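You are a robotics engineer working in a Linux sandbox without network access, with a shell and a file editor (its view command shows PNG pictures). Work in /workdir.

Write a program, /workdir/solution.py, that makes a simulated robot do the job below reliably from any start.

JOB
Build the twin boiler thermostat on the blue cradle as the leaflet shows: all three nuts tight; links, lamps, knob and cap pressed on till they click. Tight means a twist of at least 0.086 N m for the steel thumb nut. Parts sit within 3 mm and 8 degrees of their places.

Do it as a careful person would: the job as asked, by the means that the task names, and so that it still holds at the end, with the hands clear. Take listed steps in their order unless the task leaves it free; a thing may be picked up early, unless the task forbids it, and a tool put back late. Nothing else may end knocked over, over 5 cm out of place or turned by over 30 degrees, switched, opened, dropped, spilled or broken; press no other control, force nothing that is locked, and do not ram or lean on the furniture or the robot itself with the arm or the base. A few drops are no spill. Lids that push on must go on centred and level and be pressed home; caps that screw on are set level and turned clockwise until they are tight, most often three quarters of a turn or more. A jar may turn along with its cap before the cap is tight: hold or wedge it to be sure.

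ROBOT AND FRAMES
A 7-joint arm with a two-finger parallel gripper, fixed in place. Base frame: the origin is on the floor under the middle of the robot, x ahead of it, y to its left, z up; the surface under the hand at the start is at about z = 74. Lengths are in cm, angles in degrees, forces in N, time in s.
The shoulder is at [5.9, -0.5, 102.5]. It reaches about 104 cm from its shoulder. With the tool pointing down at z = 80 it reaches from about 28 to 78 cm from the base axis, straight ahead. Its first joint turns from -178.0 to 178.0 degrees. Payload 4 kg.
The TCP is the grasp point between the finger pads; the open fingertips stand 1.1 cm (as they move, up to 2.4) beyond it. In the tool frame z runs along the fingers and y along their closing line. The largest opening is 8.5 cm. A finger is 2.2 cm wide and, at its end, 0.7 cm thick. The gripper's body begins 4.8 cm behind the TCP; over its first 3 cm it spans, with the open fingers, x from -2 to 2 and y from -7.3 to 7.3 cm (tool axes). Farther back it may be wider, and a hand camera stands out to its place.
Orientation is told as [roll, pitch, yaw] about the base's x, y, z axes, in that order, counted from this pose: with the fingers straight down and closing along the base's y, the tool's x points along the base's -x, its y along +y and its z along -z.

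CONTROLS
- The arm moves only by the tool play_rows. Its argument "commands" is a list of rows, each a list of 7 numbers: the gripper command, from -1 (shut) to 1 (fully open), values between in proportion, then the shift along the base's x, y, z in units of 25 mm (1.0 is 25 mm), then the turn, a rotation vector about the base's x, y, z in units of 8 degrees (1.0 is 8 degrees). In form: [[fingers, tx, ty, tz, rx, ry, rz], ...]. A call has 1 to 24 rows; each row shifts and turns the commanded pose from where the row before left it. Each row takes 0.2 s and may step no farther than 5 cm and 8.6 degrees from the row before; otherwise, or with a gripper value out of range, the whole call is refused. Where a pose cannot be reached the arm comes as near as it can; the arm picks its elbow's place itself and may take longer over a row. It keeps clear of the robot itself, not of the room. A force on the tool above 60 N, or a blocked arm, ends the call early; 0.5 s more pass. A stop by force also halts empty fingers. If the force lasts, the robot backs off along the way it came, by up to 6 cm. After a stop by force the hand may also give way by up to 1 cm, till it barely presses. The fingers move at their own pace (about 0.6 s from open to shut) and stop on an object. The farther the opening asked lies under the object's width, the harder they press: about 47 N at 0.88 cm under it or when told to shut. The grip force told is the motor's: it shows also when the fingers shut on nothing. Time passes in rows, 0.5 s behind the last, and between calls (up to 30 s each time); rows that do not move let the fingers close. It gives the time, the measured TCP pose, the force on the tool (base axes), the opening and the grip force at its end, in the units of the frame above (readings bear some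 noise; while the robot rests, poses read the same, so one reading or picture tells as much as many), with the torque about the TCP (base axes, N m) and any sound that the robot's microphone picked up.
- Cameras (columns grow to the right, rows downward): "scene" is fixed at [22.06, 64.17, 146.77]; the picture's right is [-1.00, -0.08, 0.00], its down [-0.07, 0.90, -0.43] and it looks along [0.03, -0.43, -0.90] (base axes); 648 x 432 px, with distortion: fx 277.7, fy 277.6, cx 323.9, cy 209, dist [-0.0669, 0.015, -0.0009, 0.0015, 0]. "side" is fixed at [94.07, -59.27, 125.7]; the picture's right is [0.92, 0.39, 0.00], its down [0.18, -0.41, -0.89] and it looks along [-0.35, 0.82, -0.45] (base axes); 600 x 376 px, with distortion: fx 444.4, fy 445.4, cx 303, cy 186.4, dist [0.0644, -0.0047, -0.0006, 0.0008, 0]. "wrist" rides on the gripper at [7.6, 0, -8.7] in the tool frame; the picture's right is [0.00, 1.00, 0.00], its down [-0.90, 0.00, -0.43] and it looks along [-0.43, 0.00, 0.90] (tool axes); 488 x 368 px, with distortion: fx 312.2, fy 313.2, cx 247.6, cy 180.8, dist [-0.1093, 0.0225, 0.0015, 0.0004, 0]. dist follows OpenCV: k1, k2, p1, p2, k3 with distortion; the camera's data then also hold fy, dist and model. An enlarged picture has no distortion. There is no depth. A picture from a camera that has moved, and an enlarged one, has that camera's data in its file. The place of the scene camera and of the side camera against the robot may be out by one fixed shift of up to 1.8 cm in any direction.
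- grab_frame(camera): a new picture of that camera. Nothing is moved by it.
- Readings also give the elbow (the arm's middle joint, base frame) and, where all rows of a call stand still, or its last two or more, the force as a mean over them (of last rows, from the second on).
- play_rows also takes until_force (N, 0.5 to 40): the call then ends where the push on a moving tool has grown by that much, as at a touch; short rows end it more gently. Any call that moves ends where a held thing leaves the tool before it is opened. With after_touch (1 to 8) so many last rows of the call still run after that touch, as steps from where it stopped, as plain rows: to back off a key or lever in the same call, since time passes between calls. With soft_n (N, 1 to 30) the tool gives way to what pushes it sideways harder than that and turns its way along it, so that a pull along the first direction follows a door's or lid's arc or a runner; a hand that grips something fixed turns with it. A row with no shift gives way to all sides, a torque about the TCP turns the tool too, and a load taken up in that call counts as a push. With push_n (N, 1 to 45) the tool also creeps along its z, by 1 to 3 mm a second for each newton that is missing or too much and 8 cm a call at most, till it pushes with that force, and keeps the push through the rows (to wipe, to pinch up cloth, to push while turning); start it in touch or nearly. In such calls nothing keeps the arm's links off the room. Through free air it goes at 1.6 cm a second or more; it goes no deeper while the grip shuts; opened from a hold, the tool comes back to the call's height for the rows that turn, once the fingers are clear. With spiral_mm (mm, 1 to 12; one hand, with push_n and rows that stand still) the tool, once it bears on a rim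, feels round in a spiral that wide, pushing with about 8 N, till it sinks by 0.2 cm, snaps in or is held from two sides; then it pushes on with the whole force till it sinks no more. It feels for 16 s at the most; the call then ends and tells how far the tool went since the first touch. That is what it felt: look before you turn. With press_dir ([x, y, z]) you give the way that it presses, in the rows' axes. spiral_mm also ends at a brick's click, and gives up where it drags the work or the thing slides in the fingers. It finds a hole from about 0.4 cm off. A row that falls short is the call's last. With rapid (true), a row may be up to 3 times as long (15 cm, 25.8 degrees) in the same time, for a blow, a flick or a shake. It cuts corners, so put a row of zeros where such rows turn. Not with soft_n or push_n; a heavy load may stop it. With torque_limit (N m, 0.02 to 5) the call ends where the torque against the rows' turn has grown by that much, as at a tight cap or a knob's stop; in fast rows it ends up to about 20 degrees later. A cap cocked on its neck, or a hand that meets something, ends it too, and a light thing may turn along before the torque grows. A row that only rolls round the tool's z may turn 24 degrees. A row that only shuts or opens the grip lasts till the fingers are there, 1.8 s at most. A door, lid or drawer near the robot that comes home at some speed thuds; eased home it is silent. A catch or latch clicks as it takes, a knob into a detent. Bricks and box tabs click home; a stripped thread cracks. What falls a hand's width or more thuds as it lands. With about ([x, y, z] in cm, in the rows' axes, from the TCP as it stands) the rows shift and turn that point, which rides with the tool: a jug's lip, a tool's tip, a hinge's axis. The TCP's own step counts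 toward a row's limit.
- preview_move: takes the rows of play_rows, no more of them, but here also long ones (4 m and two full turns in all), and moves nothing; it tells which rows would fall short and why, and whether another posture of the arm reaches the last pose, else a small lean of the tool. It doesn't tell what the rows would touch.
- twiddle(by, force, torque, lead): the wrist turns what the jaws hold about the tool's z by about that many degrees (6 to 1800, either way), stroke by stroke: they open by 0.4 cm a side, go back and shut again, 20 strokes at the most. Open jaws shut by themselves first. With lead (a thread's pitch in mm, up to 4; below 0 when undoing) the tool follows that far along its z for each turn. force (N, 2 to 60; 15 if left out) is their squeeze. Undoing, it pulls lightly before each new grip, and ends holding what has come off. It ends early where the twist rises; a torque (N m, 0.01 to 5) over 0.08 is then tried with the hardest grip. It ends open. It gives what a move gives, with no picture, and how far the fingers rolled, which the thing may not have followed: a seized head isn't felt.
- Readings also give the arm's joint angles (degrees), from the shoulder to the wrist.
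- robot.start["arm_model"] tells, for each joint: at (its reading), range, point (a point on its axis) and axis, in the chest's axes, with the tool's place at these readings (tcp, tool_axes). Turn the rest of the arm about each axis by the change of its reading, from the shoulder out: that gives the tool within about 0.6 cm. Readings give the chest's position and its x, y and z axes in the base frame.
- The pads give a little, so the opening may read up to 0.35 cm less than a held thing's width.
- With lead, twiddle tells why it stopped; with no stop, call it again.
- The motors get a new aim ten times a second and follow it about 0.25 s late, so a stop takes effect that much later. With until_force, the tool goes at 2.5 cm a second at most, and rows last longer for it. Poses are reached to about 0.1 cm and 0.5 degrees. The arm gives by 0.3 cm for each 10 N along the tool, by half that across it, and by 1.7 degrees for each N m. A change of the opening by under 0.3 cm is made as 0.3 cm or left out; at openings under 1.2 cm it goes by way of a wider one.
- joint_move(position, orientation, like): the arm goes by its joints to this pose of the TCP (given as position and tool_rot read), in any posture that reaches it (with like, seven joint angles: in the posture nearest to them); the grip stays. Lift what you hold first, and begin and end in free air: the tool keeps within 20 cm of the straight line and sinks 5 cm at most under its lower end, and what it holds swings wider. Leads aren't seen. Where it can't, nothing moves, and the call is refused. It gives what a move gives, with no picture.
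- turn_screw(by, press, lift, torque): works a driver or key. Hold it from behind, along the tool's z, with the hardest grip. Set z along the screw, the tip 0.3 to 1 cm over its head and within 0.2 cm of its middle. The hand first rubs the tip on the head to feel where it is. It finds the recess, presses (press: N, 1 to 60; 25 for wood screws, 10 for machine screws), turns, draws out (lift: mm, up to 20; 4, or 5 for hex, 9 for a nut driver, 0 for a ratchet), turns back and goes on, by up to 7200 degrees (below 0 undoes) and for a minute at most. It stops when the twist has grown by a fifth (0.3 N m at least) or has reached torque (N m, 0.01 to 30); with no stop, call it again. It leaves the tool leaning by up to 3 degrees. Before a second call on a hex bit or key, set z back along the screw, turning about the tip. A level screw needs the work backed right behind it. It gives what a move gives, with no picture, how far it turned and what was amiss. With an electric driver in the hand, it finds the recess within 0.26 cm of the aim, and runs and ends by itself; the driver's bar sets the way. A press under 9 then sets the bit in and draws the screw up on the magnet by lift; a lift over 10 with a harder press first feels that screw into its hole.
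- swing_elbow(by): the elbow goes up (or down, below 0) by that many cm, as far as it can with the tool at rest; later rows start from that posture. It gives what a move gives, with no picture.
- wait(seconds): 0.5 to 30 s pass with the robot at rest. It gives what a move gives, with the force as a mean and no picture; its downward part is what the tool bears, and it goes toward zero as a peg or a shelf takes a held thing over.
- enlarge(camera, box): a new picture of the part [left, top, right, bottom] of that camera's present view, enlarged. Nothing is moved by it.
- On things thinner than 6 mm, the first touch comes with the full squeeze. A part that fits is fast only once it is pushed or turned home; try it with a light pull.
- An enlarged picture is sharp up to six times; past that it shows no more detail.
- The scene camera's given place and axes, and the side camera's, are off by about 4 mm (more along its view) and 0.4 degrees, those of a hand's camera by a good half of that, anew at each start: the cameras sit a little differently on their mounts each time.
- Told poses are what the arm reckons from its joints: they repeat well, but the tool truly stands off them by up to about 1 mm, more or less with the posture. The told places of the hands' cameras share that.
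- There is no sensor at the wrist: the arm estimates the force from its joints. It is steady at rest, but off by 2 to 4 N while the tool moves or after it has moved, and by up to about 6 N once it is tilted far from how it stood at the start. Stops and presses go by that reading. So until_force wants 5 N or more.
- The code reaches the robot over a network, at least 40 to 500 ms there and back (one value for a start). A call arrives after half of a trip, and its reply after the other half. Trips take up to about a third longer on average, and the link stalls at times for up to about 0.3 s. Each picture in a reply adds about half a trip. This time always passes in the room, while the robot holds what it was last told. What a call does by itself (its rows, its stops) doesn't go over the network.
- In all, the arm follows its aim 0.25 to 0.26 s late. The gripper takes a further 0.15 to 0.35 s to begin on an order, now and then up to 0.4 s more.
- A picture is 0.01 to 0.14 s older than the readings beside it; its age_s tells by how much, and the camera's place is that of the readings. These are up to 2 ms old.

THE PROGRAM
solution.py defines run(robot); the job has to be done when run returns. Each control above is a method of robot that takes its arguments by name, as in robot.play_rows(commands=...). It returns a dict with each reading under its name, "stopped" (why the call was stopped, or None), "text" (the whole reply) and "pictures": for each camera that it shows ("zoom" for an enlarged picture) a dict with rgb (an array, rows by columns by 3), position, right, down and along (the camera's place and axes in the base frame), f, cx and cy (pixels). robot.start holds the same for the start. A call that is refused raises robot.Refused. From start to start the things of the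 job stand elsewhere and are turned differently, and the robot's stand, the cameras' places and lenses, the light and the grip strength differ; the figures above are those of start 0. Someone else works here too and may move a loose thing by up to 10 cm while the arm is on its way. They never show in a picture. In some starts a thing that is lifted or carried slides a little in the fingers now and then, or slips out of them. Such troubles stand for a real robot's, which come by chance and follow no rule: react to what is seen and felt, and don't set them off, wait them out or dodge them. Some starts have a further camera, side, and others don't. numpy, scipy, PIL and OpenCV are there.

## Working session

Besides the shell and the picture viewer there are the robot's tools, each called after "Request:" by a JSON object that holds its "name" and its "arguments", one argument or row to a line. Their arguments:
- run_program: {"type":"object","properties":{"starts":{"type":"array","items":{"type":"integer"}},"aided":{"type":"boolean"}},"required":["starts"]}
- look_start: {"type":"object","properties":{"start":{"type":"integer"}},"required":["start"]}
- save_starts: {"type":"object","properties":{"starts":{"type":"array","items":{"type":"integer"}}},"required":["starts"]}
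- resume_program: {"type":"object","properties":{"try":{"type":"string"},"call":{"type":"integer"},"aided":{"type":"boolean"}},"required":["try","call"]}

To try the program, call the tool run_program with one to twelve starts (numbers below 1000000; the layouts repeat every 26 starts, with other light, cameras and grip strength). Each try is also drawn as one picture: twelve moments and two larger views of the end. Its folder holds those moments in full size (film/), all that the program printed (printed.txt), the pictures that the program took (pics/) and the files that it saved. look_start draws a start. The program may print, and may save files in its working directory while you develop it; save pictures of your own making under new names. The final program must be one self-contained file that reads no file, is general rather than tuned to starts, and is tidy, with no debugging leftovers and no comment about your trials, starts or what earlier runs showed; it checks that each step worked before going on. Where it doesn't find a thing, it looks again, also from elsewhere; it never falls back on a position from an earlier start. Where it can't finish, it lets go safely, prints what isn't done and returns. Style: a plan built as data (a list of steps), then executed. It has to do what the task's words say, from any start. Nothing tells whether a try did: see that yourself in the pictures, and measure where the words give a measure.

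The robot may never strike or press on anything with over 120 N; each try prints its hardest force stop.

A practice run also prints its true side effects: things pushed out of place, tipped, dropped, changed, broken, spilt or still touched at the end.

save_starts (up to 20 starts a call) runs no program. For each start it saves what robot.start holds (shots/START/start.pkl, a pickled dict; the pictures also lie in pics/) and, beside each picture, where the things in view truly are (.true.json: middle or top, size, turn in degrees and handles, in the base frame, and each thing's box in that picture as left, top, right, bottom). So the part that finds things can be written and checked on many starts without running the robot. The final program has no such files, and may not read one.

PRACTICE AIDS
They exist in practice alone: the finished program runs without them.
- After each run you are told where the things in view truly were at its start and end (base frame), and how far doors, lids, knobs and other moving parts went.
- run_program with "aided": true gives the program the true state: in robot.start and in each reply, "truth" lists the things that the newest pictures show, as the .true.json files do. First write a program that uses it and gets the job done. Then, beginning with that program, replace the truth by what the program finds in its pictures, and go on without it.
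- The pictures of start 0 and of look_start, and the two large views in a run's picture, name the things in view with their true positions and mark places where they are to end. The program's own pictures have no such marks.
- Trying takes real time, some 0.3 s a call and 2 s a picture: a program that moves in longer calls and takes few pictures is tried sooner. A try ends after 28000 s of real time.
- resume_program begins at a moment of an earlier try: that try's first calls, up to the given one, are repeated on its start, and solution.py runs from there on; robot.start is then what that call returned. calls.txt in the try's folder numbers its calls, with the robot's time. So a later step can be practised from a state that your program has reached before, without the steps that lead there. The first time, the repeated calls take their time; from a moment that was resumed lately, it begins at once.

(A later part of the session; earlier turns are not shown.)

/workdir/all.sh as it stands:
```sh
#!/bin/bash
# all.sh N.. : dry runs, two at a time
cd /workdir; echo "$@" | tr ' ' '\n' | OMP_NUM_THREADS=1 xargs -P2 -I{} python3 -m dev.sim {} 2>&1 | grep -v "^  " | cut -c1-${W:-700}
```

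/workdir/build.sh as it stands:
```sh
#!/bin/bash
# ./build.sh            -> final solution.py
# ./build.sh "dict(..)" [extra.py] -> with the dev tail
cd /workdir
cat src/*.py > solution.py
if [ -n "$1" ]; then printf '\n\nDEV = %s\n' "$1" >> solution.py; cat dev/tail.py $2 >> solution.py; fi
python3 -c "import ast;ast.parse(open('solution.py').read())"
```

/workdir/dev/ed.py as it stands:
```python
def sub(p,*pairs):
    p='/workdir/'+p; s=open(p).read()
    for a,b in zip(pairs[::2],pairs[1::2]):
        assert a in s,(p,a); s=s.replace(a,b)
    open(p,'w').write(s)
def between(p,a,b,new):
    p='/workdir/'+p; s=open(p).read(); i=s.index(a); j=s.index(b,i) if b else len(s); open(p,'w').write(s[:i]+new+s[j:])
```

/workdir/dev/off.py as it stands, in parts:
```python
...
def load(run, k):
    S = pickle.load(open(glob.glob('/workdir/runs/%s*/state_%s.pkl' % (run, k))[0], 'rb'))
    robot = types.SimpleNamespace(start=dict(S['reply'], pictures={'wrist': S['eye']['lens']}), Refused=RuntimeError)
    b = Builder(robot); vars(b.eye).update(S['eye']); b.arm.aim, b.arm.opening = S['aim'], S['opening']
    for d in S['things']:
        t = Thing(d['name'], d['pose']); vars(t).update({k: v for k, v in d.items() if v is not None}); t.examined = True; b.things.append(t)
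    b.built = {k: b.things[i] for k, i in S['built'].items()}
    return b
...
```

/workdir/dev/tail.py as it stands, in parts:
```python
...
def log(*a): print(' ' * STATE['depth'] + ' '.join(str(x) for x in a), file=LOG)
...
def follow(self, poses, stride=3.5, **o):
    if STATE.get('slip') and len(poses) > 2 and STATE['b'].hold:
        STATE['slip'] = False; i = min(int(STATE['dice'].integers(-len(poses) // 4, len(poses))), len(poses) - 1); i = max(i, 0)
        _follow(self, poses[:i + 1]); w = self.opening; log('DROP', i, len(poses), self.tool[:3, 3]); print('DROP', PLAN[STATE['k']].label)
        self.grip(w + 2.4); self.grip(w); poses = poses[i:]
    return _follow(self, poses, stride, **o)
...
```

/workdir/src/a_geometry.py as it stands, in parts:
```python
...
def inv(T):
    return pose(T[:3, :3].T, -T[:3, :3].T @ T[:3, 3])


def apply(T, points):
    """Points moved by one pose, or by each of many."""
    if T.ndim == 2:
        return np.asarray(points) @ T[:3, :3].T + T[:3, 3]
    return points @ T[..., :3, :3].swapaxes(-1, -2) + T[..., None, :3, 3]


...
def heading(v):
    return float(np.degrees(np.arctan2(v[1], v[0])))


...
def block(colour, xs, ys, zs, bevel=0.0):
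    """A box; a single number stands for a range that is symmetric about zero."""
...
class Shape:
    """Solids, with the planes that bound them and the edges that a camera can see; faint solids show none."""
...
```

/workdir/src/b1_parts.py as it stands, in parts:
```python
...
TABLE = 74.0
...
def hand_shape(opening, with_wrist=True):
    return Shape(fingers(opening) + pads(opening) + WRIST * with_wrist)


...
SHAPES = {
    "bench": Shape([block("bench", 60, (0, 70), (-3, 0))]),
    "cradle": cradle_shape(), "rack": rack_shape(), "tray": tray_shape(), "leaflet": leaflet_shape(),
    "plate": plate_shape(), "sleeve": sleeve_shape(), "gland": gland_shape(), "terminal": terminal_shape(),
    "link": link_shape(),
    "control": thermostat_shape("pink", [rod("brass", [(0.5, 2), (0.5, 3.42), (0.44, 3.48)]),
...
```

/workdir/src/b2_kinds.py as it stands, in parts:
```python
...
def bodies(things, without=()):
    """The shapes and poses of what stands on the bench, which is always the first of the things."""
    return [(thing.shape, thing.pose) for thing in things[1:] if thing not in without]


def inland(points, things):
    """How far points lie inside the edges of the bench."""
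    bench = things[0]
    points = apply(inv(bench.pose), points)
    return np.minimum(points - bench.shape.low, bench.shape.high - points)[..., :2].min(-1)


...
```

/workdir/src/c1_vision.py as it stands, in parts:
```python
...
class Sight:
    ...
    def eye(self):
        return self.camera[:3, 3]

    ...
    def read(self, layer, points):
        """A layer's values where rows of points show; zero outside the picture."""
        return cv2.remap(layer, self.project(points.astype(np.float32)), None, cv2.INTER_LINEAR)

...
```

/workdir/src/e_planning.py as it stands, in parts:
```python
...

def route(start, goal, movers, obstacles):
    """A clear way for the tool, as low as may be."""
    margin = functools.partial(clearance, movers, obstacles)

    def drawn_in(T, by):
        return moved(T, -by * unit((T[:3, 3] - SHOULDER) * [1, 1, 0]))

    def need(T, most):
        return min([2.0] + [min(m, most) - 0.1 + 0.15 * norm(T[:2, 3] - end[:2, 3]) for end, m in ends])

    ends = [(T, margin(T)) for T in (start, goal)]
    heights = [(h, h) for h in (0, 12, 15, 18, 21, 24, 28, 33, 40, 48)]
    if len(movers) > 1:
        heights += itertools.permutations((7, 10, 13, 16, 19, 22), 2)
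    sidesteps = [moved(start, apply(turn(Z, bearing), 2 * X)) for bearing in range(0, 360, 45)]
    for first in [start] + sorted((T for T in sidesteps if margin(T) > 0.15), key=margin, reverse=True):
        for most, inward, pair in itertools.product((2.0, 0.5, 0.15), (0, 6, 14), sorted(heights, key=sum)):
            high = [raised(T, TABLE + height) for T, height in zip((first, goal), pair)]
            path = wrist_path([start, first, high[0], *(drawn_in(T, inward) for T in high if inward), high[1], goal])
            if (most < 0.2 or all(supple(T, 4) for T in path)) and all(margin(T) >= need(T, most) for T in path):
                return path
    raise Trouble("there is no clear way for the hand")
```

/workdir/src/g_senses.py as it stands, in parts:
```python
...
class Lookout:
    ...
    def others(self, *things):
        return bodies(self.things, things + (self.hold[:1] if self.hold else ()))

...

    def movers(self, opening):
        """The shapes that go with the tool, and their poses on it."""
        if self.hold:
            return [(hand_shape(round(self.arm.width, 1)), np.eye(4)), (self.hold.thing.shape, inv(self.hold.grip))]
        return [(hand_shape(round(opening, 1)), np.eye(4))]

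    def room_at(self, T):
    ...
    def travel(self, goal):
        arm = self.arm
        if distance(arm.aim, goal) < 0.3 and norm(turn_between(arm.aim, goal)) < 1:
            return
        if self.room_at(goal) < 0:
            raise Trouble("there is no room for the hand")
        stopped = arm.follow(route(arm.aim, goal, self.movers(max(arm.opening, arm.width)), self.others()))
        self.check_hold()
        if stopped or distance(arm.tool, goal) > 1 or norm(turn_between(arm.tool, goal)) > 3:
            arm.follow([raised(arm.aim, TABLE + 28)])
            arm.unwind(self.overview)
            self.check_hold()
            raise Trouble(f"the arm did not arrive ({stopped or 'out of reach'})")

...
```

View /workdir/v.png

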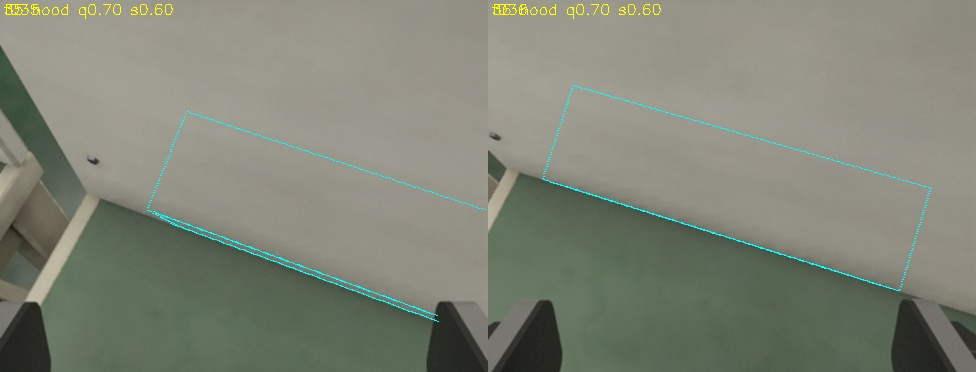

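```bash
cd /workdir && grep -n "bench\|BENCH\|inland" src/*.py | cut -c1-170; grep -n -A42 "^def find_bench" src/c2_finding.py | cut -d- -f2- ; grep -n -A48 "^def find(" src/c2_finding.py | cut -d- -f2-
```

```text
src/a_geometry.py:4:be by way of the bench or the rack, measured in the fingers, lined up over its seat and lowered by
src/b1_parts.py:2:# The things on the bench and the hand. x runs along the cradle, z up from a thing's seat.
src/b1_parts.py:144:    "bench": Shape([block("bench", 60, (0, 70), (-3, 0))]),
src/b2_kinds.py:23:    "bench": Kind(1, 1, decks=[0.0]), "cradle": Kind(1, 2, decks=[0.8, 6.2]), "tray": Kind(1, 2, decks=[0.4]),
src/b2_kinds.py:66:    """The shapes and poses of what stands on the bench, which is always the first of the things."""
src/b2_kinds.py:70:def inland(points, things):
src/b2_kinds.py:71:    """How far points lie inside the edges of the bench."""
src/b2_kinds.py:72:    bench = things[0]
src/b2_kinds.py:73:    points = apply(inv(bench.pose), points)
src/b2_kinds.py:74:    return np.minimum(points - bench.shape.low, bench.shape.high - points)[..., :2].min(-1)
src/b2_kinds.py:138:    """T laid exactly as the thing rests, if it nearly lies so on the bench or on another thing."""
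src/c1_vision.py:7:    "bench": ((-0.1, -0.17), (-0.25, -0.3), 3.7, 5.2), "blue": ((-0.15, 0.15), (-0.55, 0.45), 3.5, 5.1),
src/c1_vision.py:16:USUAL_BENCH = (-0.17, -0.26)
src/c1_vision.py:25:    """How far the bench's green is off its usual tone."""
src/c1_vision.py:27:    off = pixels[pixels[:, 2] > 4.2, :2] - USUAL_BENCH
src/c2_finding.py:8:BENCH_SIDE = 45      # the bearing at which the bench stands, roughly
src/c2_finding.py:12:def find_bench(sights):
src/c2_finding.py:13:    """The bench, from the light strips along its front edge and its two ends."""
src/c2_finding.py:14:    step, half = 0.4, SHAPES["bench"].high[0] - 0.6
src/c2_finding.py:22:    for yaw in range(BENCH_SIDE - 105, BENCH_SIDE - 75):
src/c2_finding.py:30:    return Thing("bench", max(options, key=lambda option: option[0])[1])
src/c2_finding.py:66:    solids = [(thing, solid) for thing in things for solid in thing.shape.solids if solid.colour != "bench"]
src/c2_finding.py:124:        strange = [s.unexplained * (1 - s.likeness("bench")) for s in sights]
src/c2_finding.py:147:                if len(seeds) and (kind.pinches or abs(wrap(yaw + 90 - BENCH_SIDE)) < 70)]
src/c2_finding.py:188:    """Near 1 where a thing covers something new, and has the bench or known things all round it."""
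src/c2_finding.py:194:        around.append(np.maximum(sight.likeness("bench"), 1 - sight.unexplained)[far & ~near & sight.open])
src/e_planning.py:143:    """Where to put a thing: on the bench or on a holder.
src/e_planning.py:155:    """Free places on the bench and in the rack where a thing can be let go."""
src/e_planning.py:164:    free = np.min([s.distance(apply(inv(T), grid)) for s, T in others] + [inland(grid, things) - 6], axis=0)
src/e_planning.py:175:                    and inland(apply(T, shape.points[::4]), things).min() > 4):
src/e_planning.py:338:            if (inland(apply(motion, thing.middle), things) < min(5, inland(thing.middle, things))
src/g_senses.py:4:# Keeping track of the bench
src/g_senses.py:23:        self.overview = self.eye.viewpoint(BENCH_SIDE, 60, TABLE + 44, 0)
src/g_senses.py:65:        """Unwinds the arm if it needs it, where it is or else over the middle of the bench."""
src/g_senses.py:85:        """Looks over the whole bench, from viewpoints that far aside of the usual ones, and takes stock."""
src/g_senses.py:95:        self.things = self.things or [find_bench(sights[::len(TILES)])]
12:def find_bench(sights):
    """The bench, from the light strips along its front edge and its two ends."""
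    step, half = 0.4, SHAPES["bench"].high[0] - 0.6
    xs, ys = np.arange(-100, 100, step), np.arange(15, 80, step)
    grid, span = np.dstack([*np.meshgrid(xs, ys), np.zeros((len(ys), len(xs)))]), round(2 * half / step)

    def ridges(light):
        return np.nan_to_num(light - np.maximum(np.roll(light, 3, 0), np.roll(light, -3, 0))).clip(0).mean(1)

    options = []
    for yaw in range(BENCH_SIDE - 105, BENCH_SIDE - 75):
        T = shift(z=TABLE) @ turn(Z, yaw)
        seen = sum(s.read(s.open.astype(np.float32), apply(T, grid)) for s in sights)
        light = sum(s.read(s.tones[..., 2] * s.open, apply(T, grid)) for s in sights)
        light = light / np.where(seen > 0.9, seen, np.nan)
        front, ends = ridges(light), ridges(light.T)
        ends = ends[:-span] + ends[span:]
        options.append((front.max() + ends.max(), T @ shift(xs[ends.argmax()] + half, ys[front.argmax()] - 0.6)))
    return Thing("bench", max(options, key=lambda option: option[0])[1])


def silhouette(sight, solids, T):
    mask = np.zeros(sight.size[::-1], np.uint8)
    for solid in solids:
        points = apply(T, solid.points)
        if sight.depth(points).min() > 0.5:
            cv2.fillConvexPoly(mask, cv2.convexHull(sight.project(points).round().astype(np.int32)), 1)
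    return mask


def grown(mask, pixels):
    return cv2.dilate(mask, np.ones((2 * pixels + 1,) * 2, np.uint8)) > 0


def fringe(sight, thing):
    """By how many pixels a thing's outline may be off."""
    return int(np.clip(0.12 * sight.f / max(sight.depth(thing.middle), 5), 2, 8))


def steel_on_top(sight, solid, T):
    """Grey patches on a white solid's top that are darker than the rest of it, and wider than print."""
    lid = Solid(solid.colour, [solid.rings[-1]] * 2)
    top, light = sight.open & (silhouette(sight, [lid], T) > 0), sight.tones[..., 2]
199:def find(name, sights, things, fallen=False, near=None):
    """The best matches for a kind of thing among what the known things leave unexplained.

    A thing that may have fallen is sought on any of its sides, and failing that, at a slant.
    """
    shape, kind = SHAPES[name], KINDS[name]
    widest = [s for s in sights if not any(o.f < s.f and norm(o.eye - s.eye) < 1 for o in sights)]
    guesses = [T for way in {False, fallen} for T in hunches(name, widest, things, way, near)]
    reach, matches = 0.3 + shape.radius / 10, []
    for lean in [6 if name in LYING[:2] else 1.0 if kind.pinches else 0.1] + [20] * (fallen and bool(kind.pinches)):
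        if any(fit.quality > CLEAR for fit in matches):
            break
        for T in guesses:
            views, spin = best_views(shape, T, sights), 12 if kind.fold or T[2, 2] < 0.9 else 0.01
            rise = max(shape.radius / 3 - 2, 0) * (lean // 20)
            leeway = Leeway([reach, reach, min(0.15 + lean / 12, 0.8) + rise, lean, lean, spin])
            fit = find_either_way(name, moved(T, 2 * rise * Z), views, leeway, bodies(things))
            if fit.quality > 0.2:
                worth = standing_out(Thing(name, fit.pose), views) * (1 - lean // 20 / 10)
                matches.append(fit._replace(quality=fit.quality * worth))
    return sorted(matches, key=lambda fit: -fit.quality)
```

```bash
cd /workdir && grep -n -A75 "^class Shape" src/a_geometry.py | cut -d- -f2- | head -110; grep -A22 "^def gap" src/a_geometry.py; cat > dev/t1.py <<'E'
from dev.off import *
b=load('047_start22',0) if glob.glob('/workdir/runs/047_start22/state_0.pkl') else load('047_start22',13)
B=b.things[0].pose; print(B[:3,3], heading(B[:2,0]))
for f in ('f035','f053'):
    D=pickle.load(open('/workdir/runs/047_start22/%s.pkl'%f,'rb')); p=apply(inv(B)@D['pose'],SHAPES['hood'].points); print(f,p.min(0),p.max(0))
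for r in sorted(glob.glob('/workdir/runs/04[47]_*')):
    k=sorted(glob.glob(r+'/state_*.pkl'))
    if k:
        S=pickle.load(open(k[0],'rb')); B=S['things'][0]['pose']; print(r[14:], B[:2,3].round(1), round(heading(B[:2,0])), max((apply(inv(B)@d['pose'],SHAPES[d['name']].points)[:,1].max().round(1),d['name']) for d in S['things'][1:] if d['name']!='leaflet'), [apply(inv(B)@d['pose'],SHAPES[d['name']].points)[:,1].max().round(1) for d in S['things'] if d['name']=='leaflet'])
E
python3 -m dev.t1
```

```text
177:class Shape:
    """Solids, with the planes that bound them and the edges that a camera can see; faint solids show none."""

    def __init__(self, solids, marks=(), faint=()):
        self.solids = list(solids) + list(faint)
        groups = [(s.edges, 1.0, 0.0 if s.core else 1.0) for s in solids]
        groups += [(s.core.edges, 0.0, 0.3) for s in solids if s.core] + [(m, 0.0, 1.0) for m in marks]
        self.edges = np.concatenate([g[0] for g in groups])
        self.rim_weight, self.face_weight = (
            np.concatenate([np.full(len(g[0]), g[k]) for g in groups]) for k in (1, 2))
        bend = (self.edges[:, 2] * self.edges[:, 3]).sum(1)
        self.face_weight[(bend > np.cos(np.radians(52))) & (self.rim_weight > 0)] = 0
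        self.planes = np.concatenate([s.planes for s in self.solids]).astype(np.float32)
        self.first_plane = np.cumsum([0] + [len(s.planes) for s in self.solids[:-1]])
        self.points = np.concatenate([s.points for s in self.solids])
        self.low, self.high = self.points.min(0), self.points.max(0)
        self.middle = (self.low + self.high) / 2
        self.radius = np.linalg.norm(self.points - self.middle, axis=1).max()

    def skin(self):
        """Points spread over the outer surface, with their normals and colours."""
        hulls = [ConvexHull(s.points) for s in self.solids]
        corners = np.concatenate([h.points[h.simplices] for h in hulls])
        normals = np.concatenate([h.equations[:, :3] for h in hulls])
        colours = np.concatenate([[s.colour] * len(h.simplices) for s, h in zip(self.solids, hulls)])
        areas = np.linalg.norm(np.cross(corners[:, 1] - corners[:, 0], corners[:, 2] - corners[:, 0]), axis=1)
        for colour in set(colours):
            areas[colours == colour] /= np.sqrt(areas[colours == colour].sum())
        dice = np.random.default_rng(0)
        k = dice.choice(len(areas), 1200, p=areas / areas.sum())
        points = np.einsum("nc,nci->ni", dice.dirichlet([1, 1, 1], len(k)), corners[k])
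        outer = self.distance(points + 0.01 * normals[k]) > 0
        return points[outer], normals[k][outer], colours[k][outer]

    def wire(self):
        """Points along all edges, close enough together to show where the shape meets another."""
        a, b = self.edges[:, 0], self.edges[:, 1]
        counts = (np.linalg.norm(b - a, axis=1) / 0.3).astype(int) + 1
        points = np.concatenate([np.linspace(p, q, n + 1) for p, q, n in zip(a, b, counts)])
        return points[np.unique((points / 0.15).round(), axis=0, return_index=True)[1]]

    def hides(self, T, points, eye, skin=0.02):
        """Which points are hidden from the eye by this shape at pose T."""
        back = inv(T)
        points, eye = apply(back, points), apply(back, eye)
        rays = eye - points
        share = np.clip(((self.middle - points) * rays).sum(1) / (rays * rays).sum(1), 0, 1)
        near = np.linalg.norm(points + share[:, None] * rays - self.middle, axis=1) < self.radius
        hidden = np.zeros(len(points), bool)
        if near.any():
            room = self.planes[:, 3:] - skin - self.planes[:, :3] @ points[near].T.astype(np.float32)
            rate = self.planes[:, :3] @ rays[near].T.astype(np.float32)
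            cross = room / np.where(rate == 0, 1e-9, rate)
            enter = np.maximum.reduceat(np.where(rate < 0, cross, 0), self.first_plane)
            leave = np.minimum.reduceat(np.where(rate >= 0, cross, 1), self.first_plane)
            hidden[near] = (np.maximum(enter, 0) < np.minimum(leave, 1)).any(0)
        return hidden

    def distance(self, points):
        """The distance of points (own frame) from the surface; near corners it comes out less."""
        beyond = self.planes[:, :3] @ points.T.astype(np.float32) - self.planes[:, 3:]
        return np.maximum.reduceat(beyond, self.first_plane).min(0)


def gap(one, other, far=1.0):
    """The room between two (shape, pose) pairs, up to far."""
    if norm(apply(one[1], one[0].middle) - apply(other[1], other[0].middle)) < one[0].radius + other[0].radius + far:
        for (a, A), (b, B) in ((one, other), (other, one)):
            T = inv(B) @ A
            corners = apply(T, a.points)
            if (corners.min(0) > b.high + far).any() or (corners.max(0) < b.low - far).any():
                break
            points = apply(T, a.wire)
            points = points[((points > b.low - far) & (points < b.high + far)).all(1)]
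def gap(one, other, far=1.0):
    """The room between two (shape, pose) pairs, up to far."""
    if norm(apply(one[1], one[0].middle) - apply(other[1], other[0].middle)) < one[0].radius + other[0].radius + far:
        for (a, A), (b, B) in ((one, other), (other, one)):
            T = inv(B) @ A
            corners = apply(T, a.points)
            if (corners.min(0) > b.high + far).any() or (corners.max(0) < b.low - far).any():
                break
            points = apply(T, a.wire)
            points = points[((points > b.low - far) & (points < b.high + far)).all(1)]
            far = min(far, b.distance(points).min()) if len(points) else far
    return float(far)


def spaced(points, apart, most):
    """The indices of the first points that lie that far apart."""
    kept, free = [], np.ones(len(points), bool)
    while free.any() and len(kept) < most:
        kept.append(int(free.argmax()))
        free &= np.linalg.norm(points - points[kept[-1]], axis=1) > apart
    return kept
[32.67 11.46 74.  ] -45.0
f035 [-53.12  66.2    1.44] [-32.7   73.32   8.68]
f053 [-60.34  65.61   0.81] [-39.3   73.54  10.85]
044_start13 [35.8  7.8] -45 (np.float64(49.4), 'bar') [np.float64(59.9)]
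044_start19 [29.  21.9] -45 (np.float64(59.8), 'hood') [np.float64(65.2)]
044_start2 [25.3 18.2] -45 (np.float64(37.3), 'limiter') [np.float64(60.7)]
044_start24 [36.1 29. ] -45 (np.float64(41.4), 'hood') [np.float64(63.0)]
044_start28 [25.3 18.2] -45 (np.float64(37.6), 'limiter') [np.float64(60.7)]
044_start33 [36.3 21.9] -45 (np.float64(41.6), 'hood') [np.float64(66.4)]
044_start41 [29.  21.9] -45 (np.float64(42.3), 'sleeve') [np.float64(61.4)]
044_start6 [36.1  7.5] -45 (np.float64(47.6), 'hood') [np.float64(59.5)]
047_start1 [39.7 11.2] -45 (np.float64(49.4), 'hood') [np.float64(58.3)]
047_start12 [42.9 14.8] -45 (np.float64(52.1), 'hood') [np.float64(64.5)]
047_start15 [29.  21.9] -45 (np.float64(42.2), 'sleeve') [np.float64(61.4)]
047_start20 [36.1 22.2] -45 (np.float64(47.4), 'hood') [np.float64(65.2)]
047_start22 [32.7 11.5] -45 (np.float64(52.6), 'hood') [np.float64(64.0)]
047_start25 [43.1 21.9] -45 (np.float64(52.2), 'hood') [np.float64(58.8)]
047_start4 [36.1 29. ] -45 (np.float64(37.6), 'hood') [np.float64(67.5)]
047_start9 [42.9 14.8] -45 (np.float64(52.2), 'control') [np.float64(65.0)]
```

```bash
cd /workdir && cat > dev/t1.py <<'E'
from dev.off import *
for run in ('047_start22',):
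  b=load(run,13); B=b.things[0].pose
  for f in ('f035','f036'):
    D=pickle.load(open('/workdir/runs/%s/%s.pkl'%(run,f),'rb')); im=D['rgb'].astype(float); C=D['camera']; out=[]
    g=cv2.GaussianBlur(np.log(im[...,1]+1)-np.log(im[...,0]+1),(0,0),1.5)
    for u in range(130,400,50):
        v=np.argmax(np.diff(g[100:300,u]))+100.5; ray=C[:3,:3]@[(u-D['cx'])/D['f'],(v-D['cy'])/D['f'],1]; p=C[:3,3]+ray*(TABLE-C[2,3])/ray[2]; out.append(apply(inv(B),p)[:2].round(1).tolist())
    print(out)
E
python3 -m dev.t1; grep -n "SHAPES\b" src/*.py | grep -v "SHAPES\[" ; sed -n 140,146p src/b1_parts.py; grep -n "^def block" -A8 src/a_geometry.py
```

```text
[[-56.7, 68.4], [-53.1, 68.4], [-49.5, 68.4], [-46.1, 68.4], [-42.8, 68.4], [-39.6, 68.6]]
[[-51.1, 68.4], [-47.3, 68.4], [-43.6, 68.4], [-39.9, 68.4], [-36.4, 68.4], [-32.9, 68.4]]
src/b1_parts.py:143:SHAPES = {
                 [seam(rectangle(0.54, 1.3, 0.913))] + [mark(rectangle(0.22, 0.22, 0, 0.7 * s), -Z) for s in BOTH])


SHAPES = {
    "bench": Shape([block("bench", 60, (0, 70), (-3, 0))]),
    "cradle": cradle_shape(), "rack": rack_shape(), "tray": tray_shape(), "leaflet": leaflet_shape(),
    "plate": plate_shape(), "sleeve": sleeve_shape(), "gland": gland_shape(), "terminal": terminal_shape(),
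132:def block(colour, xs, ys, zs, bevel=0.0):
133-    """A box; a single number stands for a range that is symmetric about zero."""
134-    (x0, x1), (y0, y1), (z0, z1) = [sorted(r) if np.ndim(r) else (-r, r) for r in (xs, ys, zs)]
135-
136-    def ring(z, inset, cut=0.0):
137-        a, b, c, d = x0 + inset, x1 - inset, y0 + inset, y1 - inset
138-        if not cut:
139-            return [(a, c, z), (b, c, z), (b, d, z), (a, d, z)]
140-        return [(a + cut, c, z), (b - cut, c, z), (b, c + cut, z), (b, d - cut, z),
```

```bash
cd /workdir && cat > /tmp/e.py <<'E'
exec(open('/workdir/dev/ed.py').read())
sub('src/b1_parts.py', '''    "bench": Shape([block("bench", 60, (0, 70), (-3, 0))]),
''', '''    "bench": Shape([block("bench", 60, (0, 68.4), (-3, 0))]),
    "back board": Shape([block("white", 60, (68.4, 80), (0, 55))]),
''')
sub('src/b2_kinds.py', '''    return [(thing.shape, thing.pose) for thing in things[1:] if thing not in without]
''', '''    board = SHAPES["back board"], things[0].pose
    return [(thing.shape, thing.pose) for thing in things[1:] if thing not in without] + [board]
''')
sub('src/c2_finding.py', "            if fit.quality > 0.2:\n                worth", "            if fit.quality > 0.2 and inland(apply(fit.pose, shape.middle), things) > -0.5:\n                worth")
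E
python3 /tmp/e.py; grep -n "bodies(" src/*.py | cut -c1-150; (time W=330 ./all.sh 19 12 21 0) 2>&1 | tail -20
```

```text
src/b2_kinds.py:65:def bodies(things, without=()):
src/c2_finding.py:215:            fit = find_either_way(name, moved(T, 2 * rise * Z), views, leeway, bodies(things))
src/e_planning.py:130:             for other in bodies(things, [thing]) if gap((shape, moved(T, 3 * Z)), other, 6) < 6]
src/e_planning.py:156:    name, shape, others = thing.name, thing.shape, bodies(things, [thing])
src/e_planning.py:182:                if room(shape, rack.pose @ shift(z=0.5) @ spot, bodies(things, [thing, rack])) > 0.3:
src/e_planning.py:197:        self.thing, self.obstacles, self.grips = thing, bodies(things, [thing]), grips(thing.name)
src/e_planning.py:333:    floors = [(other, min(gap((shape, T), other), 0.5) - 0.15) for other in bodies(things, [thing])]
src/e_planning.py:351:    name, obstacles, height = thing.name, bodies(things, [thing]), np.ptp(apply(thing.pose, thing.shape.points)[:, 2])
src/g_senses.py:26:        return bodies(self.things, things + (self.hold[:1] if self.hold else ()))
src/h_handling.py:14:        if way_out(thing, things) is None or hardship(thing.name, thing.pose, bodies(things, [thing])) >= 30:
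== 12 53s safety limiter: take(w1.0 t32) take(w4.2 t0) | hood: DRAG hood [97. 27. 77.] [-14.  -5.   0.] r45 t50 10s TROUBLE the hood cannot be taken where it lies take(w5.8 t15)
== 19 64s right link: take(w1.1 t30) take(w1.1 t0) take(w1.1 t45) take(w2.6 t0) | safety limiter: take(w4.2 t30) take(w4.2 t45)
== 21 38s hood: DRAG hood [96. 17. 77.] [  3. -19.   0.] r-57 t50 3s TROUBLE the hood cannot be taken where it lies take(w5.8 t45)
== 0 70s back plate: MOVE sleeve(w1.7 t0) take(w5.8 t0) | left terminal block: take(w1.4 t0) take(w3.6 t0) | control thermostat: take(w4.2 t0) take(w4.2 t45) | hood: DRAG hood [96. 17. 77.] [-14.  -5.   0.] r22 t40 9s TROUBLE the hood cannot be taken where it lies take(w5.8 t15)

real	2m15.055s
user	3m39.489s
sys	0m3.519s
```

```bash
cd /workdir && grep -n -A9 "def drag" dev/sim.py | cut -c1-260
```

```text
35:    def drag(s,t):
36-        at=t.middle; P=t.pose; t0=time.time(); s.arm.drag=lambda by:(setattr(s.arm.robot,'quiet',True),s.arm.follow([M@moved(s.arm.aim,-1.2*Z) for M in by]),s.arm.follow([moved(s.arm.aim,3*Z)]),by[-1])[-1]; s.arm.shove=lambda tool,M:(s.note('PUSH'),M)[-1]
37-        Builder.drag(s,t); s.arm.robot.quiet=False; s.note('DRAG',t.name,at.round(),(t.middle-at).round(),'r%.0f t%.0f %.0fs'%(turn_between(P,t.pose)[2],angle(s.arm.tool[:3,2],-Z),time.time()-t0))
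38-def setup(n):
39-    r=Fake(); r.quiet=False; b=r.b=Dry(r); b.things=[Thing(*x) for x in pickle.load(open(f'/workdir/dev/lay/{n}.pkl','rb'))]
40-    for t in b.things: t.examined=t.pose[2,2]>.9
41-    return r,b
42-def play(r,b,ks):
43-    out=[]
44-    for k in ks:
```

```bash
cd /workdir && sed -i '37s/Builder.drag(s,t);/ok=Builder.drag(s,t);/; 37s/$/; return ok/' dev/sim.py && W=900 ./all.sh $(seq 0 25) > /tmp/all.txt 2>&1; echo done
```

```text
Still running in the background as job /tmp/bash_jobs.1000/2a05bb8d0f21 (pid 11083).
```

```bash
cd /workdir; grep -c "^==" /tmp/all.txt; grep -c "TROUBLE\|HIT\|LIMIT\|Error" /tmp/all.txt; grep "TROUBLE\|HIT\|LIMIT\|Error" /tmp/all.txt | cut -c1-400; grep -o "^== [0-9]* \|back plate: [^|]*" /tmp/all.txt | tr '\n' ' ' | cut -c1-1800
```

```text
26
1
== 20 46s back plate: MOVE control(w0.6 t33) take(w5.8 t0) | left sleeve: HIT -0.13 ['plate'] at [47. 41. 89.] take(w1.7 t0) | safety limiter: take(w3.4 t14) take(w4.2 t15)
== 1  == 0  back plate: MOVE sleeve(w1.7 t0) take(w5.8 t0)  == 2  == 3  back plate: MOVE sleeve(w1.7 t0) take(w5.8 t0)  == 4  back plate: MOVE sleeve(w1.7 t15) take(w5.8 t0)  == 6  == 5  == 7  back plate: MOVE limiter(w1.0 t15) take(w5.8 t0) == 8  == 9  back plate: MOVE control(w3.4 t31) take(w5.8 t0)  == 10  back plate: MOVE sleeve(w1.7 t0) take(w5.8 t0)  == 11  back plate: MOVE sleeve(w1.7 t0) take(w5.8 t0)  == 12  == 13  == 14  back plate: MOVE control(w4.2 t0) take(w5.8 t0)  == 15  == 16  == 17  back plate: MOVE control(w3.4 t14) take(w5.8 t0)  == 18  == 19  == 20  back plate: MOVE control(w0.6 t33) take(w5.8 t0)  == 21  == 22  == 23  == 24  back plate: MOVE control(w0.6 t33) take(w5.8 t0)  == 25  back plate: MOVE control(w4.2 t0) take(w5.8 t0)  
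```

```bash
cd /workdir && cat > /tmp/e.py <<'E'
exec(open('/workdir/dev/ed.py').read())
sub('src/g_senses.py', '''    def movers(self, opening):
        """The shapes that go with the tool, and their poses on it."""
''', '''    def movers(self, *openings):
        """The shapes that go with the tool, and their poses on it; an empty hand counts at each of the openings."""
''', '''        return [(hand_shape(round(opening, 1)), np.eye(4))]
''', '''        return [(hand_shape(opening), np.eye(4)) for opening in {round(opening, 1) for opening in openings}]
''', '''        stopped = arm.follow(route(arm.aim, goal, self.movers(max(arm.opening, arm.width)), self.others()))
''', '''        movers = self.movers(arm.opening, arm.width)
        stopped = arm.follow(route(arm.aim, goal, movers, self.others(), laden=bool(self.hold)))
''')
sub('src/e_planning.py', "def route(start, goal, movers, obstacles):", "def route(start, goal, movers, obstacles, laden):", "    if len(movers) > 1:\n", "    if laden:\n")
E
python3 /tmp/e.py; grep -n "movers(\|route(" src/*.py dev/*.py | cut -c1-140; W=900 ./all.sh $(seq 0 25) > /tmp/all.txt 2>&1; echo done
```

```text
src/e_planning.py:424:def route(start, goal, movers, obstacles, laden):
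src/g_senses.py:41:    def movers(self, *openings):
src/g_senses.py:48:        return clearance(self.movers(self.arm.opening), self.others(), T)
src/g_senses.py:56:        movers = self.movers(arm.opening, arm.width)
src/g_senses.py:57:        stopped = arm.follow(route(arm.aim, goal, movers, self.others(), laden=bool(self.hold)))
dev/old_builder.py:30:        stopped = arm.follow(route(arm.aim, goal, movers, self.others()))
dev/solution_040.py:1708:def route(start, goal, movers, obstacles):
dev/solution_040.py:1800:    def movers(self, opening):
dev/solution_040.py:1807:        return clearance(self.movers(self.arm.opening), self.others(), T)
dev/solution_040.py:1815:        stopped = arm.follow(route(arm.aim, goal, self.movers(max(arm.opening, arm.width)), self.others()))
Still running in the background as job /tmp/bash_jobs.1000/92bc0f17ce57 (pid 11417).
```

```bash
cd /workdir; grep -c "^==" /tmp/all.txt; grep -c "TROUBLE\|HIT\|LIMIT\|Error" /tmp/all.txt; grep "TROUBLE\|HIT\|LIMIT\|Error" /tmp/all.txt | cut -c1-400; awk 'length>120{print FILENAME": "FNR}' src/*.py
```

```text
26
0
```

```bash
cd /workdir && ./build.sh "dict(keep=1,drop=list(range(1,20)),chance=0.35,seed=11,limit=6000)"
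```

```text
(no output)
```

Request:
{"name": "run_program", "arguments": {
  "starts": [7,10,17,20]
}}

```text
start 7: the program ran to its end; ended at 0 s after 0 calls; force stops 0; side effects: none; picture: runs/048_start7/film.png
truly, at the start (base frame, cm): back plate middle [20.1, 56.7, 77.7], turned 30.0 degrees; brass immersion sleeve middle [52.2, 57.6, 77.0], turned 104.0 degrees; brass immersion sleeve middle [39.0, 37.1, 77.0], turned 62.0 degrees; control thermostat middle [22.3, 51.2, 76.1], turned 43.0 degrees; safety limiter middle [55.7, 37.2, 76.5], turned 53.0 degrees; clamp bar middle [57.6, 52.5, 74.4], turned 146.0 degrees; terminal block middle [61.9, 22.6, 75.7], turned -47.0 degrees; cable gland middle [69.1, 14.8, 75.4], turned -47.0 degrees; terminal block middle [65.3, 19.0, 75.7], turned -47.0 degrees; cable gland middle [72.9, 10.7, 75.4], turned -47.0 degrees; housing hood middle [75.0, 31.7, 76.8], turned -18.0 degrees; link plug middle [57.1, 18.2, 75.1], turned -47.0 degrees; link plug middle [60.5, 14.5, 75.1], turned -47.0 degrees; steel thumb nut middle [54.7, 13.9, 74.9], turned -47.0 degrees; steel thumb nut middle [58.4, 9.9, 74.9], turned -47.0 degrees; steel thumb nut middle [62.1, 5.8, 74.9], turned -47.0 degrees
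truly, at the end (base frame, cm): back plate middle [20.1, 56.7, 77.7], turned 30.0 degrees; brass immersion sleeve middle [52.2, 57.6, 77.0], turned 104.0 degrees; brass immersion sleeve middle [39.0, 37.1, 77.0], turned 62.0 degrees; control thermostat middle [22.3, 51.2, 76.1], turned 43.0 degrees; safety limiter middle [55.7, 37.2, 76.5], turned 53.0 degrees; clamp bar middle [57.6, 52.5, 74.4], turned 146.0 degrees; terminal block middle [61.9, 22.6, 75.7], turned -47.0 degrees; cable gland middle [69.1, 14.8, 75.4], turned -47.0 degrees; terminal block middle [65.3, 19.0, 75.7], turned -47.0 degrees; cable gland middle [72.9, 10.7, 75.4], turned -47.0 degrees; housing hood middle [75.0, 31.7, 76.8], turned -18.0 degrees; link plug middle [57.1, 18.2, 75.1], turned -47.0 degrees; link plug middle [60.5, 14.5, 75.1], turned -47.0 degrees; steel thumb nut middle [54.7, 13.9, 74.9], turned -47.0 degrees; steel thumb nut middle [58.4, 9.9, 74.9], turned -47.0 degrees; steel thumb nut middle [62.1, 5.8, 74.9], turned -47.0 degrees
vers(self.arm.opening), self.others(), T)
                                                    ~~~~~~~~~~~^^
  File "solution.py", line 1790, in others
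    return bodies(self.things, things + (self.hold[:1] if self.hold else ()))
  File "solution.py", line 494, in bodies
    board = SHAPES["back board"], things[0].pose
                                  ~~~~~~^^^
IndexError: list index out of range

real 0 s, calls 0

start 10: the program ran to its end; ended at 0 s after 0 calls; force stops 0; side effects: none; picture: runs/048_start10/film.png
truly, at the start (base frame, cm): back plate middle [29.7, 31.2, 77.7], turned -161.0 degrees; brass immersion sleeve middle [38.5, 19.1, 77.0], turned 121.0 degrees; brass immersion sleeve middle [49.7, 23.9, 77.8], turned -8.0 degrees; control thermostat middle [56.3, 53.6, 75.7], turned 51.0 degrees; safety limiter middle [23.9, 64.0, 76.1], turned 20.0 degrees; clamp bar middle [57.0, 33.2, 74.4], turned 80.0 degrees; terminal block middle [61.0, 8.5, 75.7], turned -41.0 degrees; cable gland middle [69.1, 1.5, 75.4], turned -41.0 degrees; terminal block middle [64.8, 5.3, 75.7], turned -41.0 degrees; cable gland middle [73.2, -2.1, 75.4], turned -41.0 degrees; housing hood middle [84.7, 5.3, 76.8], turned -58.0 degrees; link plug middle [56.7, 3.6, 75.1], turned -41.0 degrees; link plug middle [60.5, 0.4, 75.1], turned -41.0 degrees; steel thumb nut middle [54.8, -0.9, 74.9], turned -41.0 degrees; steel thumb nut middle [58.9, -4.5, 74.9], turned -41.0 degrees; steel thumb nut middle [63.0, -8.1, 74.9], turned -41.0 degrees
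truly, at the end (base frame, cm): back plate middle [29.7, 31.2, 77.7], turned -161.0 degrees; brass immersion sleeve middle [38.5, 19.1, 77.0], turned 121.0 degrees; brass immersion sleeve middle [49.7, 23.9, 77.8], turned -8.0 degrees; control thermostat middle [56.3, 53.6, 75.7], turned 51.0 degrees; safety limiter middle [23.9, 64.0, 76.1], turned 20.0 degrees; clamp bar middle [57.0, 33.2, 74.4], turned 80.0 degrees; terminal block middle [61.0, 8.5, 75.7], turned -41.0 degrees; cable gland middle [69.1, 1.5, 75.4], turned -41.0 degrees; terminal block middle [64.8, 5.3, 75.7], turned -41.0 degrees; cable gland middle [73.2, -2.1, 75.4], turned -41.0 degrees; housing hood middle [84.7, 5.3, 76.8], turned -58.0 degrees; link plug middle [56.7, 3.6, 75.1], turned -41.0 degrees; link plug middle [60.5, 0.4, 75.1], turned -41.0 degrees; steel thumb nut middle [54.8, -0.9, 74.9], turned -41.0 degrees; steel thumb nut middle [58.9, -4.5, 74.9], turned -41.0 degrees; steel thumb nut middle [63.0, -8.1, 74.9], turned -41.0 degrees
vers(self.arm.opening), self.others(), T)
                                                    ~~~~~~~~~~~^^
  File "solution.py", line 1790, in others
    return bodies(self.things, things + (self.hold[:1] if self.hold else ()))
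  File "solution.py", line 494, in bodies
    board = SHAPES["back board"], things[0].pose
                                  ~~~~~~^^^
IndexError: list index out of range

real 0 s, calls 0

start 17: the program ran to its end; ended at 0 s after 0 calls; force stops 0; side effects: none; picture: runs/048_start17/film.png
truly, at the start (base frame, cm): back plate middle [35.3, 35.8, 77.7], turned 144.0 degrees; brass immersion sleeve middle [19.4, 38.6, 77.0], turned 142.0 degrees; brass immersion sleeve middle [7.1, 62.9, 77.0], turned -165.0 degrees; control thermostat middle [45.4, 36.0, 76.9], turned 103.0 degrees; safety limiter middle [33.6, 51.3, 75.7], turned 63.0 degrees; clamp bar middle [36.0, 70.7, 74.4], turned -16.0 degrees; terminal block middle [59.2, 22.4, 75.7], turned -54.0 degrees; cable gland middle [65.5, 13.7, 75.4], turned -54.0 degrees; terminal block middle [62.1, 18.3, 75.7], turned -54.0 degrees; cable gland middle [68.7, 9.2, 75.4], turned -54.0 degrees; housing hood middle [81.3, 28.3, 76.8], turned -90.0 degrees; link plug middle [53.9, 18.6, 75.1], turned -54.0 degrees; link plug middle [56.9, 14.5, 75.1], turned -54.0 degrees; steel thumb nut middle [51.0, 14.6, 74.9], turned -54.0 degrees; steel thumb nut middle [54.2, 10.2, 74.9], turned -54.0 degrees; steel thumb nut middle [57.4, 5.7, 74.9], turned -54.0 degrees
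truly, at the end (base frame, cm): back plate middle [35.3, 35.8, 77.7], turned 144.0 degrees; brass immersion sleeve middle [19.4, 38.6, 77.0], turned 142.0 degrees; brass immersion sleeve middle [7.1, 62.9, 77.0], turned -165.0 degrees; control thermostat middle [45.4, 36.0, 76.9], turned 103.0 degrees; safety limiter middle [33.6, 51.3, 75.7], turned 63.0 degrees; clamp bar middle [36.0, 70.7, 74.4], turned -16.0 degrees; terminal block middle [59.2, 22.4, 75.7], turned -54.0 degrees; cable gland middle [65.5, 13.7, 75.4], turned -54.0 degrees; terminal block middle [62.1, 18.3, 75.7], turned -54.0 degrees; cable gland middle [68.7, 9.2, 75.4], turned -54.0 degrees; housing hood middle [81.3, 28.3, 76.8], turned -90.0 degrees; link plug middle [53.9, 18.6, 75.1], turned -54.0 degrees; link plug middle [56.9, 14.5, 75.1], turned -54.0 degrees; steel thumb nut middle [51.0, 14.6, 74.9], turned -54.0 degrees; steel thumb nut middle [54.2, 10.2, 74.9], turned -54.0 degrees; steel thumb nut middle [57.4, 5.7, 74.9], turned -54.0 degrees
vers(self.arm.opening), self.others(), T)
                                                    ~~~~~~~~~~~^^
  File "solution.py", line 1790, in others
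    return bodies(self.things, things + (self.hold[:1] if self.hold else ()))
  File "solution.py", line 494, in bodies
    board = SHAPES["back board"], things[0].pose
                                  ~~~~~~^^^
IndexError: list index out of range

real 0 s, calls 0

start 20: the program ran to its end; ended at 0 s after 0 calls; force stops 0; side effects: none; picture: runs/048_start20/film.png
truly, at the start (base frame, cm): back plate middle [27.5, 52.5, 77.7], turned -22.0 degrees; brass immersion sleeve middle [37.9, 39.3, 77.0], turned 4.0 degrees; brass immersion sleeve middle [40.0, 44.8, 77.0], turned -150.0 degrees; control thermostat middle [51.0, 42.1, 76.5], turned 33.0 degrees; safety limiter middle [36.8, 28.8, 76.1], turned -41.0 degrees; clamp bar middle [41.2, 33.3, 74.4], turned 136.0 degrees; terminal block middle [60.6, 20.9, 75.7], turned -39.0 degrees; cable gland middle [68.9, 14.1, 75.4], turned -39.0 degrees; terminal block middle [64.5, 17.7, 75.7], turned -39.0 degrees; cable gland middle [73.2, 10.6, 75.4], turned -39.0 degrees; housing hood middle [86.1, 24.8, 76.8], turned 11.0 degrees; link plug middle [56.5, 15.9, 75.1], turned -39.0 degrees; link plug middle [60.4, 12.7, 75.1], turned -39.0 degrees; steel thumb nut middle [54.7, 11.3, 74.9], turned -39.0 degrees; steel thumb nut middle [58.9, 7.8, 74.9], turned -39.0 degrees; steel thumb nut middle [63.2, 4.3, 74.9], turned -39.0 degrees
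truly, at the end (base frame, cm): back plate middle [27.5, 52.5, 77.7], turned -22.0 degrees; brass immersion sleeve middle [37.9, 39.3, 77.0], turned 4.0 degrees; brass immersion sleeve middle [40.0, 44.8, 77.0], turned -150.0 degrees; control thermostat middle [51.0, 42.1, 76.5], turned 33.0 degrees; safety limiter middle [36.8, 28.8, 76.1], turned -41.0 degrees; clamp bar middle [41.2, 33.3, 74.4], turned 136.0 degrees; terminal block middle [60.6, 20.9, 75.7], turned -39.0 degrees; cable gland middle [68.9, 14.1, 75.4], turned -39.0 degrees; terminal block middle [64.5, 17.7, 75.7], turned -39.0 degrees; cable gland middle [73.2, 10.6, 75.4], turned -39.0 degrees; housing hood middle [86.1, 24.8, 76.8], turned 11.0 degrees; link plug middle [56.5, 15.9, 75.1], turned -39.0 degrees; link plug middle [60.4, 12.7, 75.1], turned -39.0 degrees; steel thumb nut middle [54.7, 11.3, 74.9], turned -39.0 degrees; steel thumb nut middle [58.9, 7.8, 74.9], turned -39.0 degrees; steel thumb nut middle [63.2, 4.3, 74.9], turned -39.0 degrees
vers(self.arm.opening), self.others(), T)
                                                    ~~~~~~~~~~~^^
  File "solution.py", line 1790, in others
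    return bodies(self.things, things + (self.hold[:1] if self.hold else ()))
  File "solution.py", line 494, in bodies
    board = SHAPES["back board"], things[0].pose
                                  ~~~~~~^^^
IndexError: list index out of range

real 0 s, calls 0
```

```bash
cd /workdir && grep -n "back board" -r src/ && grep -n "def bodies" -A32 src/b2_kinds.py && cat build.sh
```

```text
src/b2_kinds.py:67:    board = SHAPES["back board"], things[0].pose
src/b1_parts.py:145:    "back board": Shape([block("white", 60, (68.4, 80), (0, 55))]),
65:def bodies(things, without=()):
66-    """The shapes and poses of what stands on the bench, which is always the first of the things."""
67-    board = SHAPES["back board"], things[0].pose
68-    return [(thing.shape, thing.pose) for thing in things[1:] if thing not in without] + [board]
69-
70-
71-def inland(points, things):
72-    """How far points lie inside the edges of the bench."""
73-    bench = things[0]
74-    points = apply(inv(bench.pose), points)
75-    return np.minimum(points - bench.shape.low, bench.shape.high - points)[..., :2].min(-1)
76-
77-
78-@functools.lru_cache(maxsize=None)
79-def mass_centre(name):
80-    solids = SHAPES[name].solids
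81-    return np.average([s.points.mean(0) for s in solids], 0, [ConvexHull(s.points).volume for s in solids])
82-
83-
84-Rest = namedtuple("Rest", "pose steadiness")
85-
86-
87-def same_side_up(name, A, B):
88-    fold = KINDS[name].fold or 72
89-    return max(apply(turn(Z, 360 * k / fold), A[2, :3]) @ B[2, :3] for k in range(fold)) > 0.985
90-
91-
92-@functools.lru_cache(maxsize=None)
93-def rests(name):
94-    """The ways a thing lies on a level top, each with the angle by which it must lean to fall."""
95-    kind, hull, centre = KINDS[name], ConvexHull(SHAPES[name].points), mass_centre(name)
96-    found = []
97-    for plane in sorted(hull.equations, key=lambda plane: plane[2]):
#!/bin/bash
# ./build.sh            -> final solution.py
# ./build.sh "dict(..)" [extra.py] -> with the dev tail
cd /workdir
cat src/*.py > solution.py
if [ -n "$1" ]; then printf '\n\nDEV = %s\n' "$1" >> solution.py; cat dev/tail.py $2 >> solution.py; fi
python3 -c "import ast;ast.parse(open('solution.py').read())"
```

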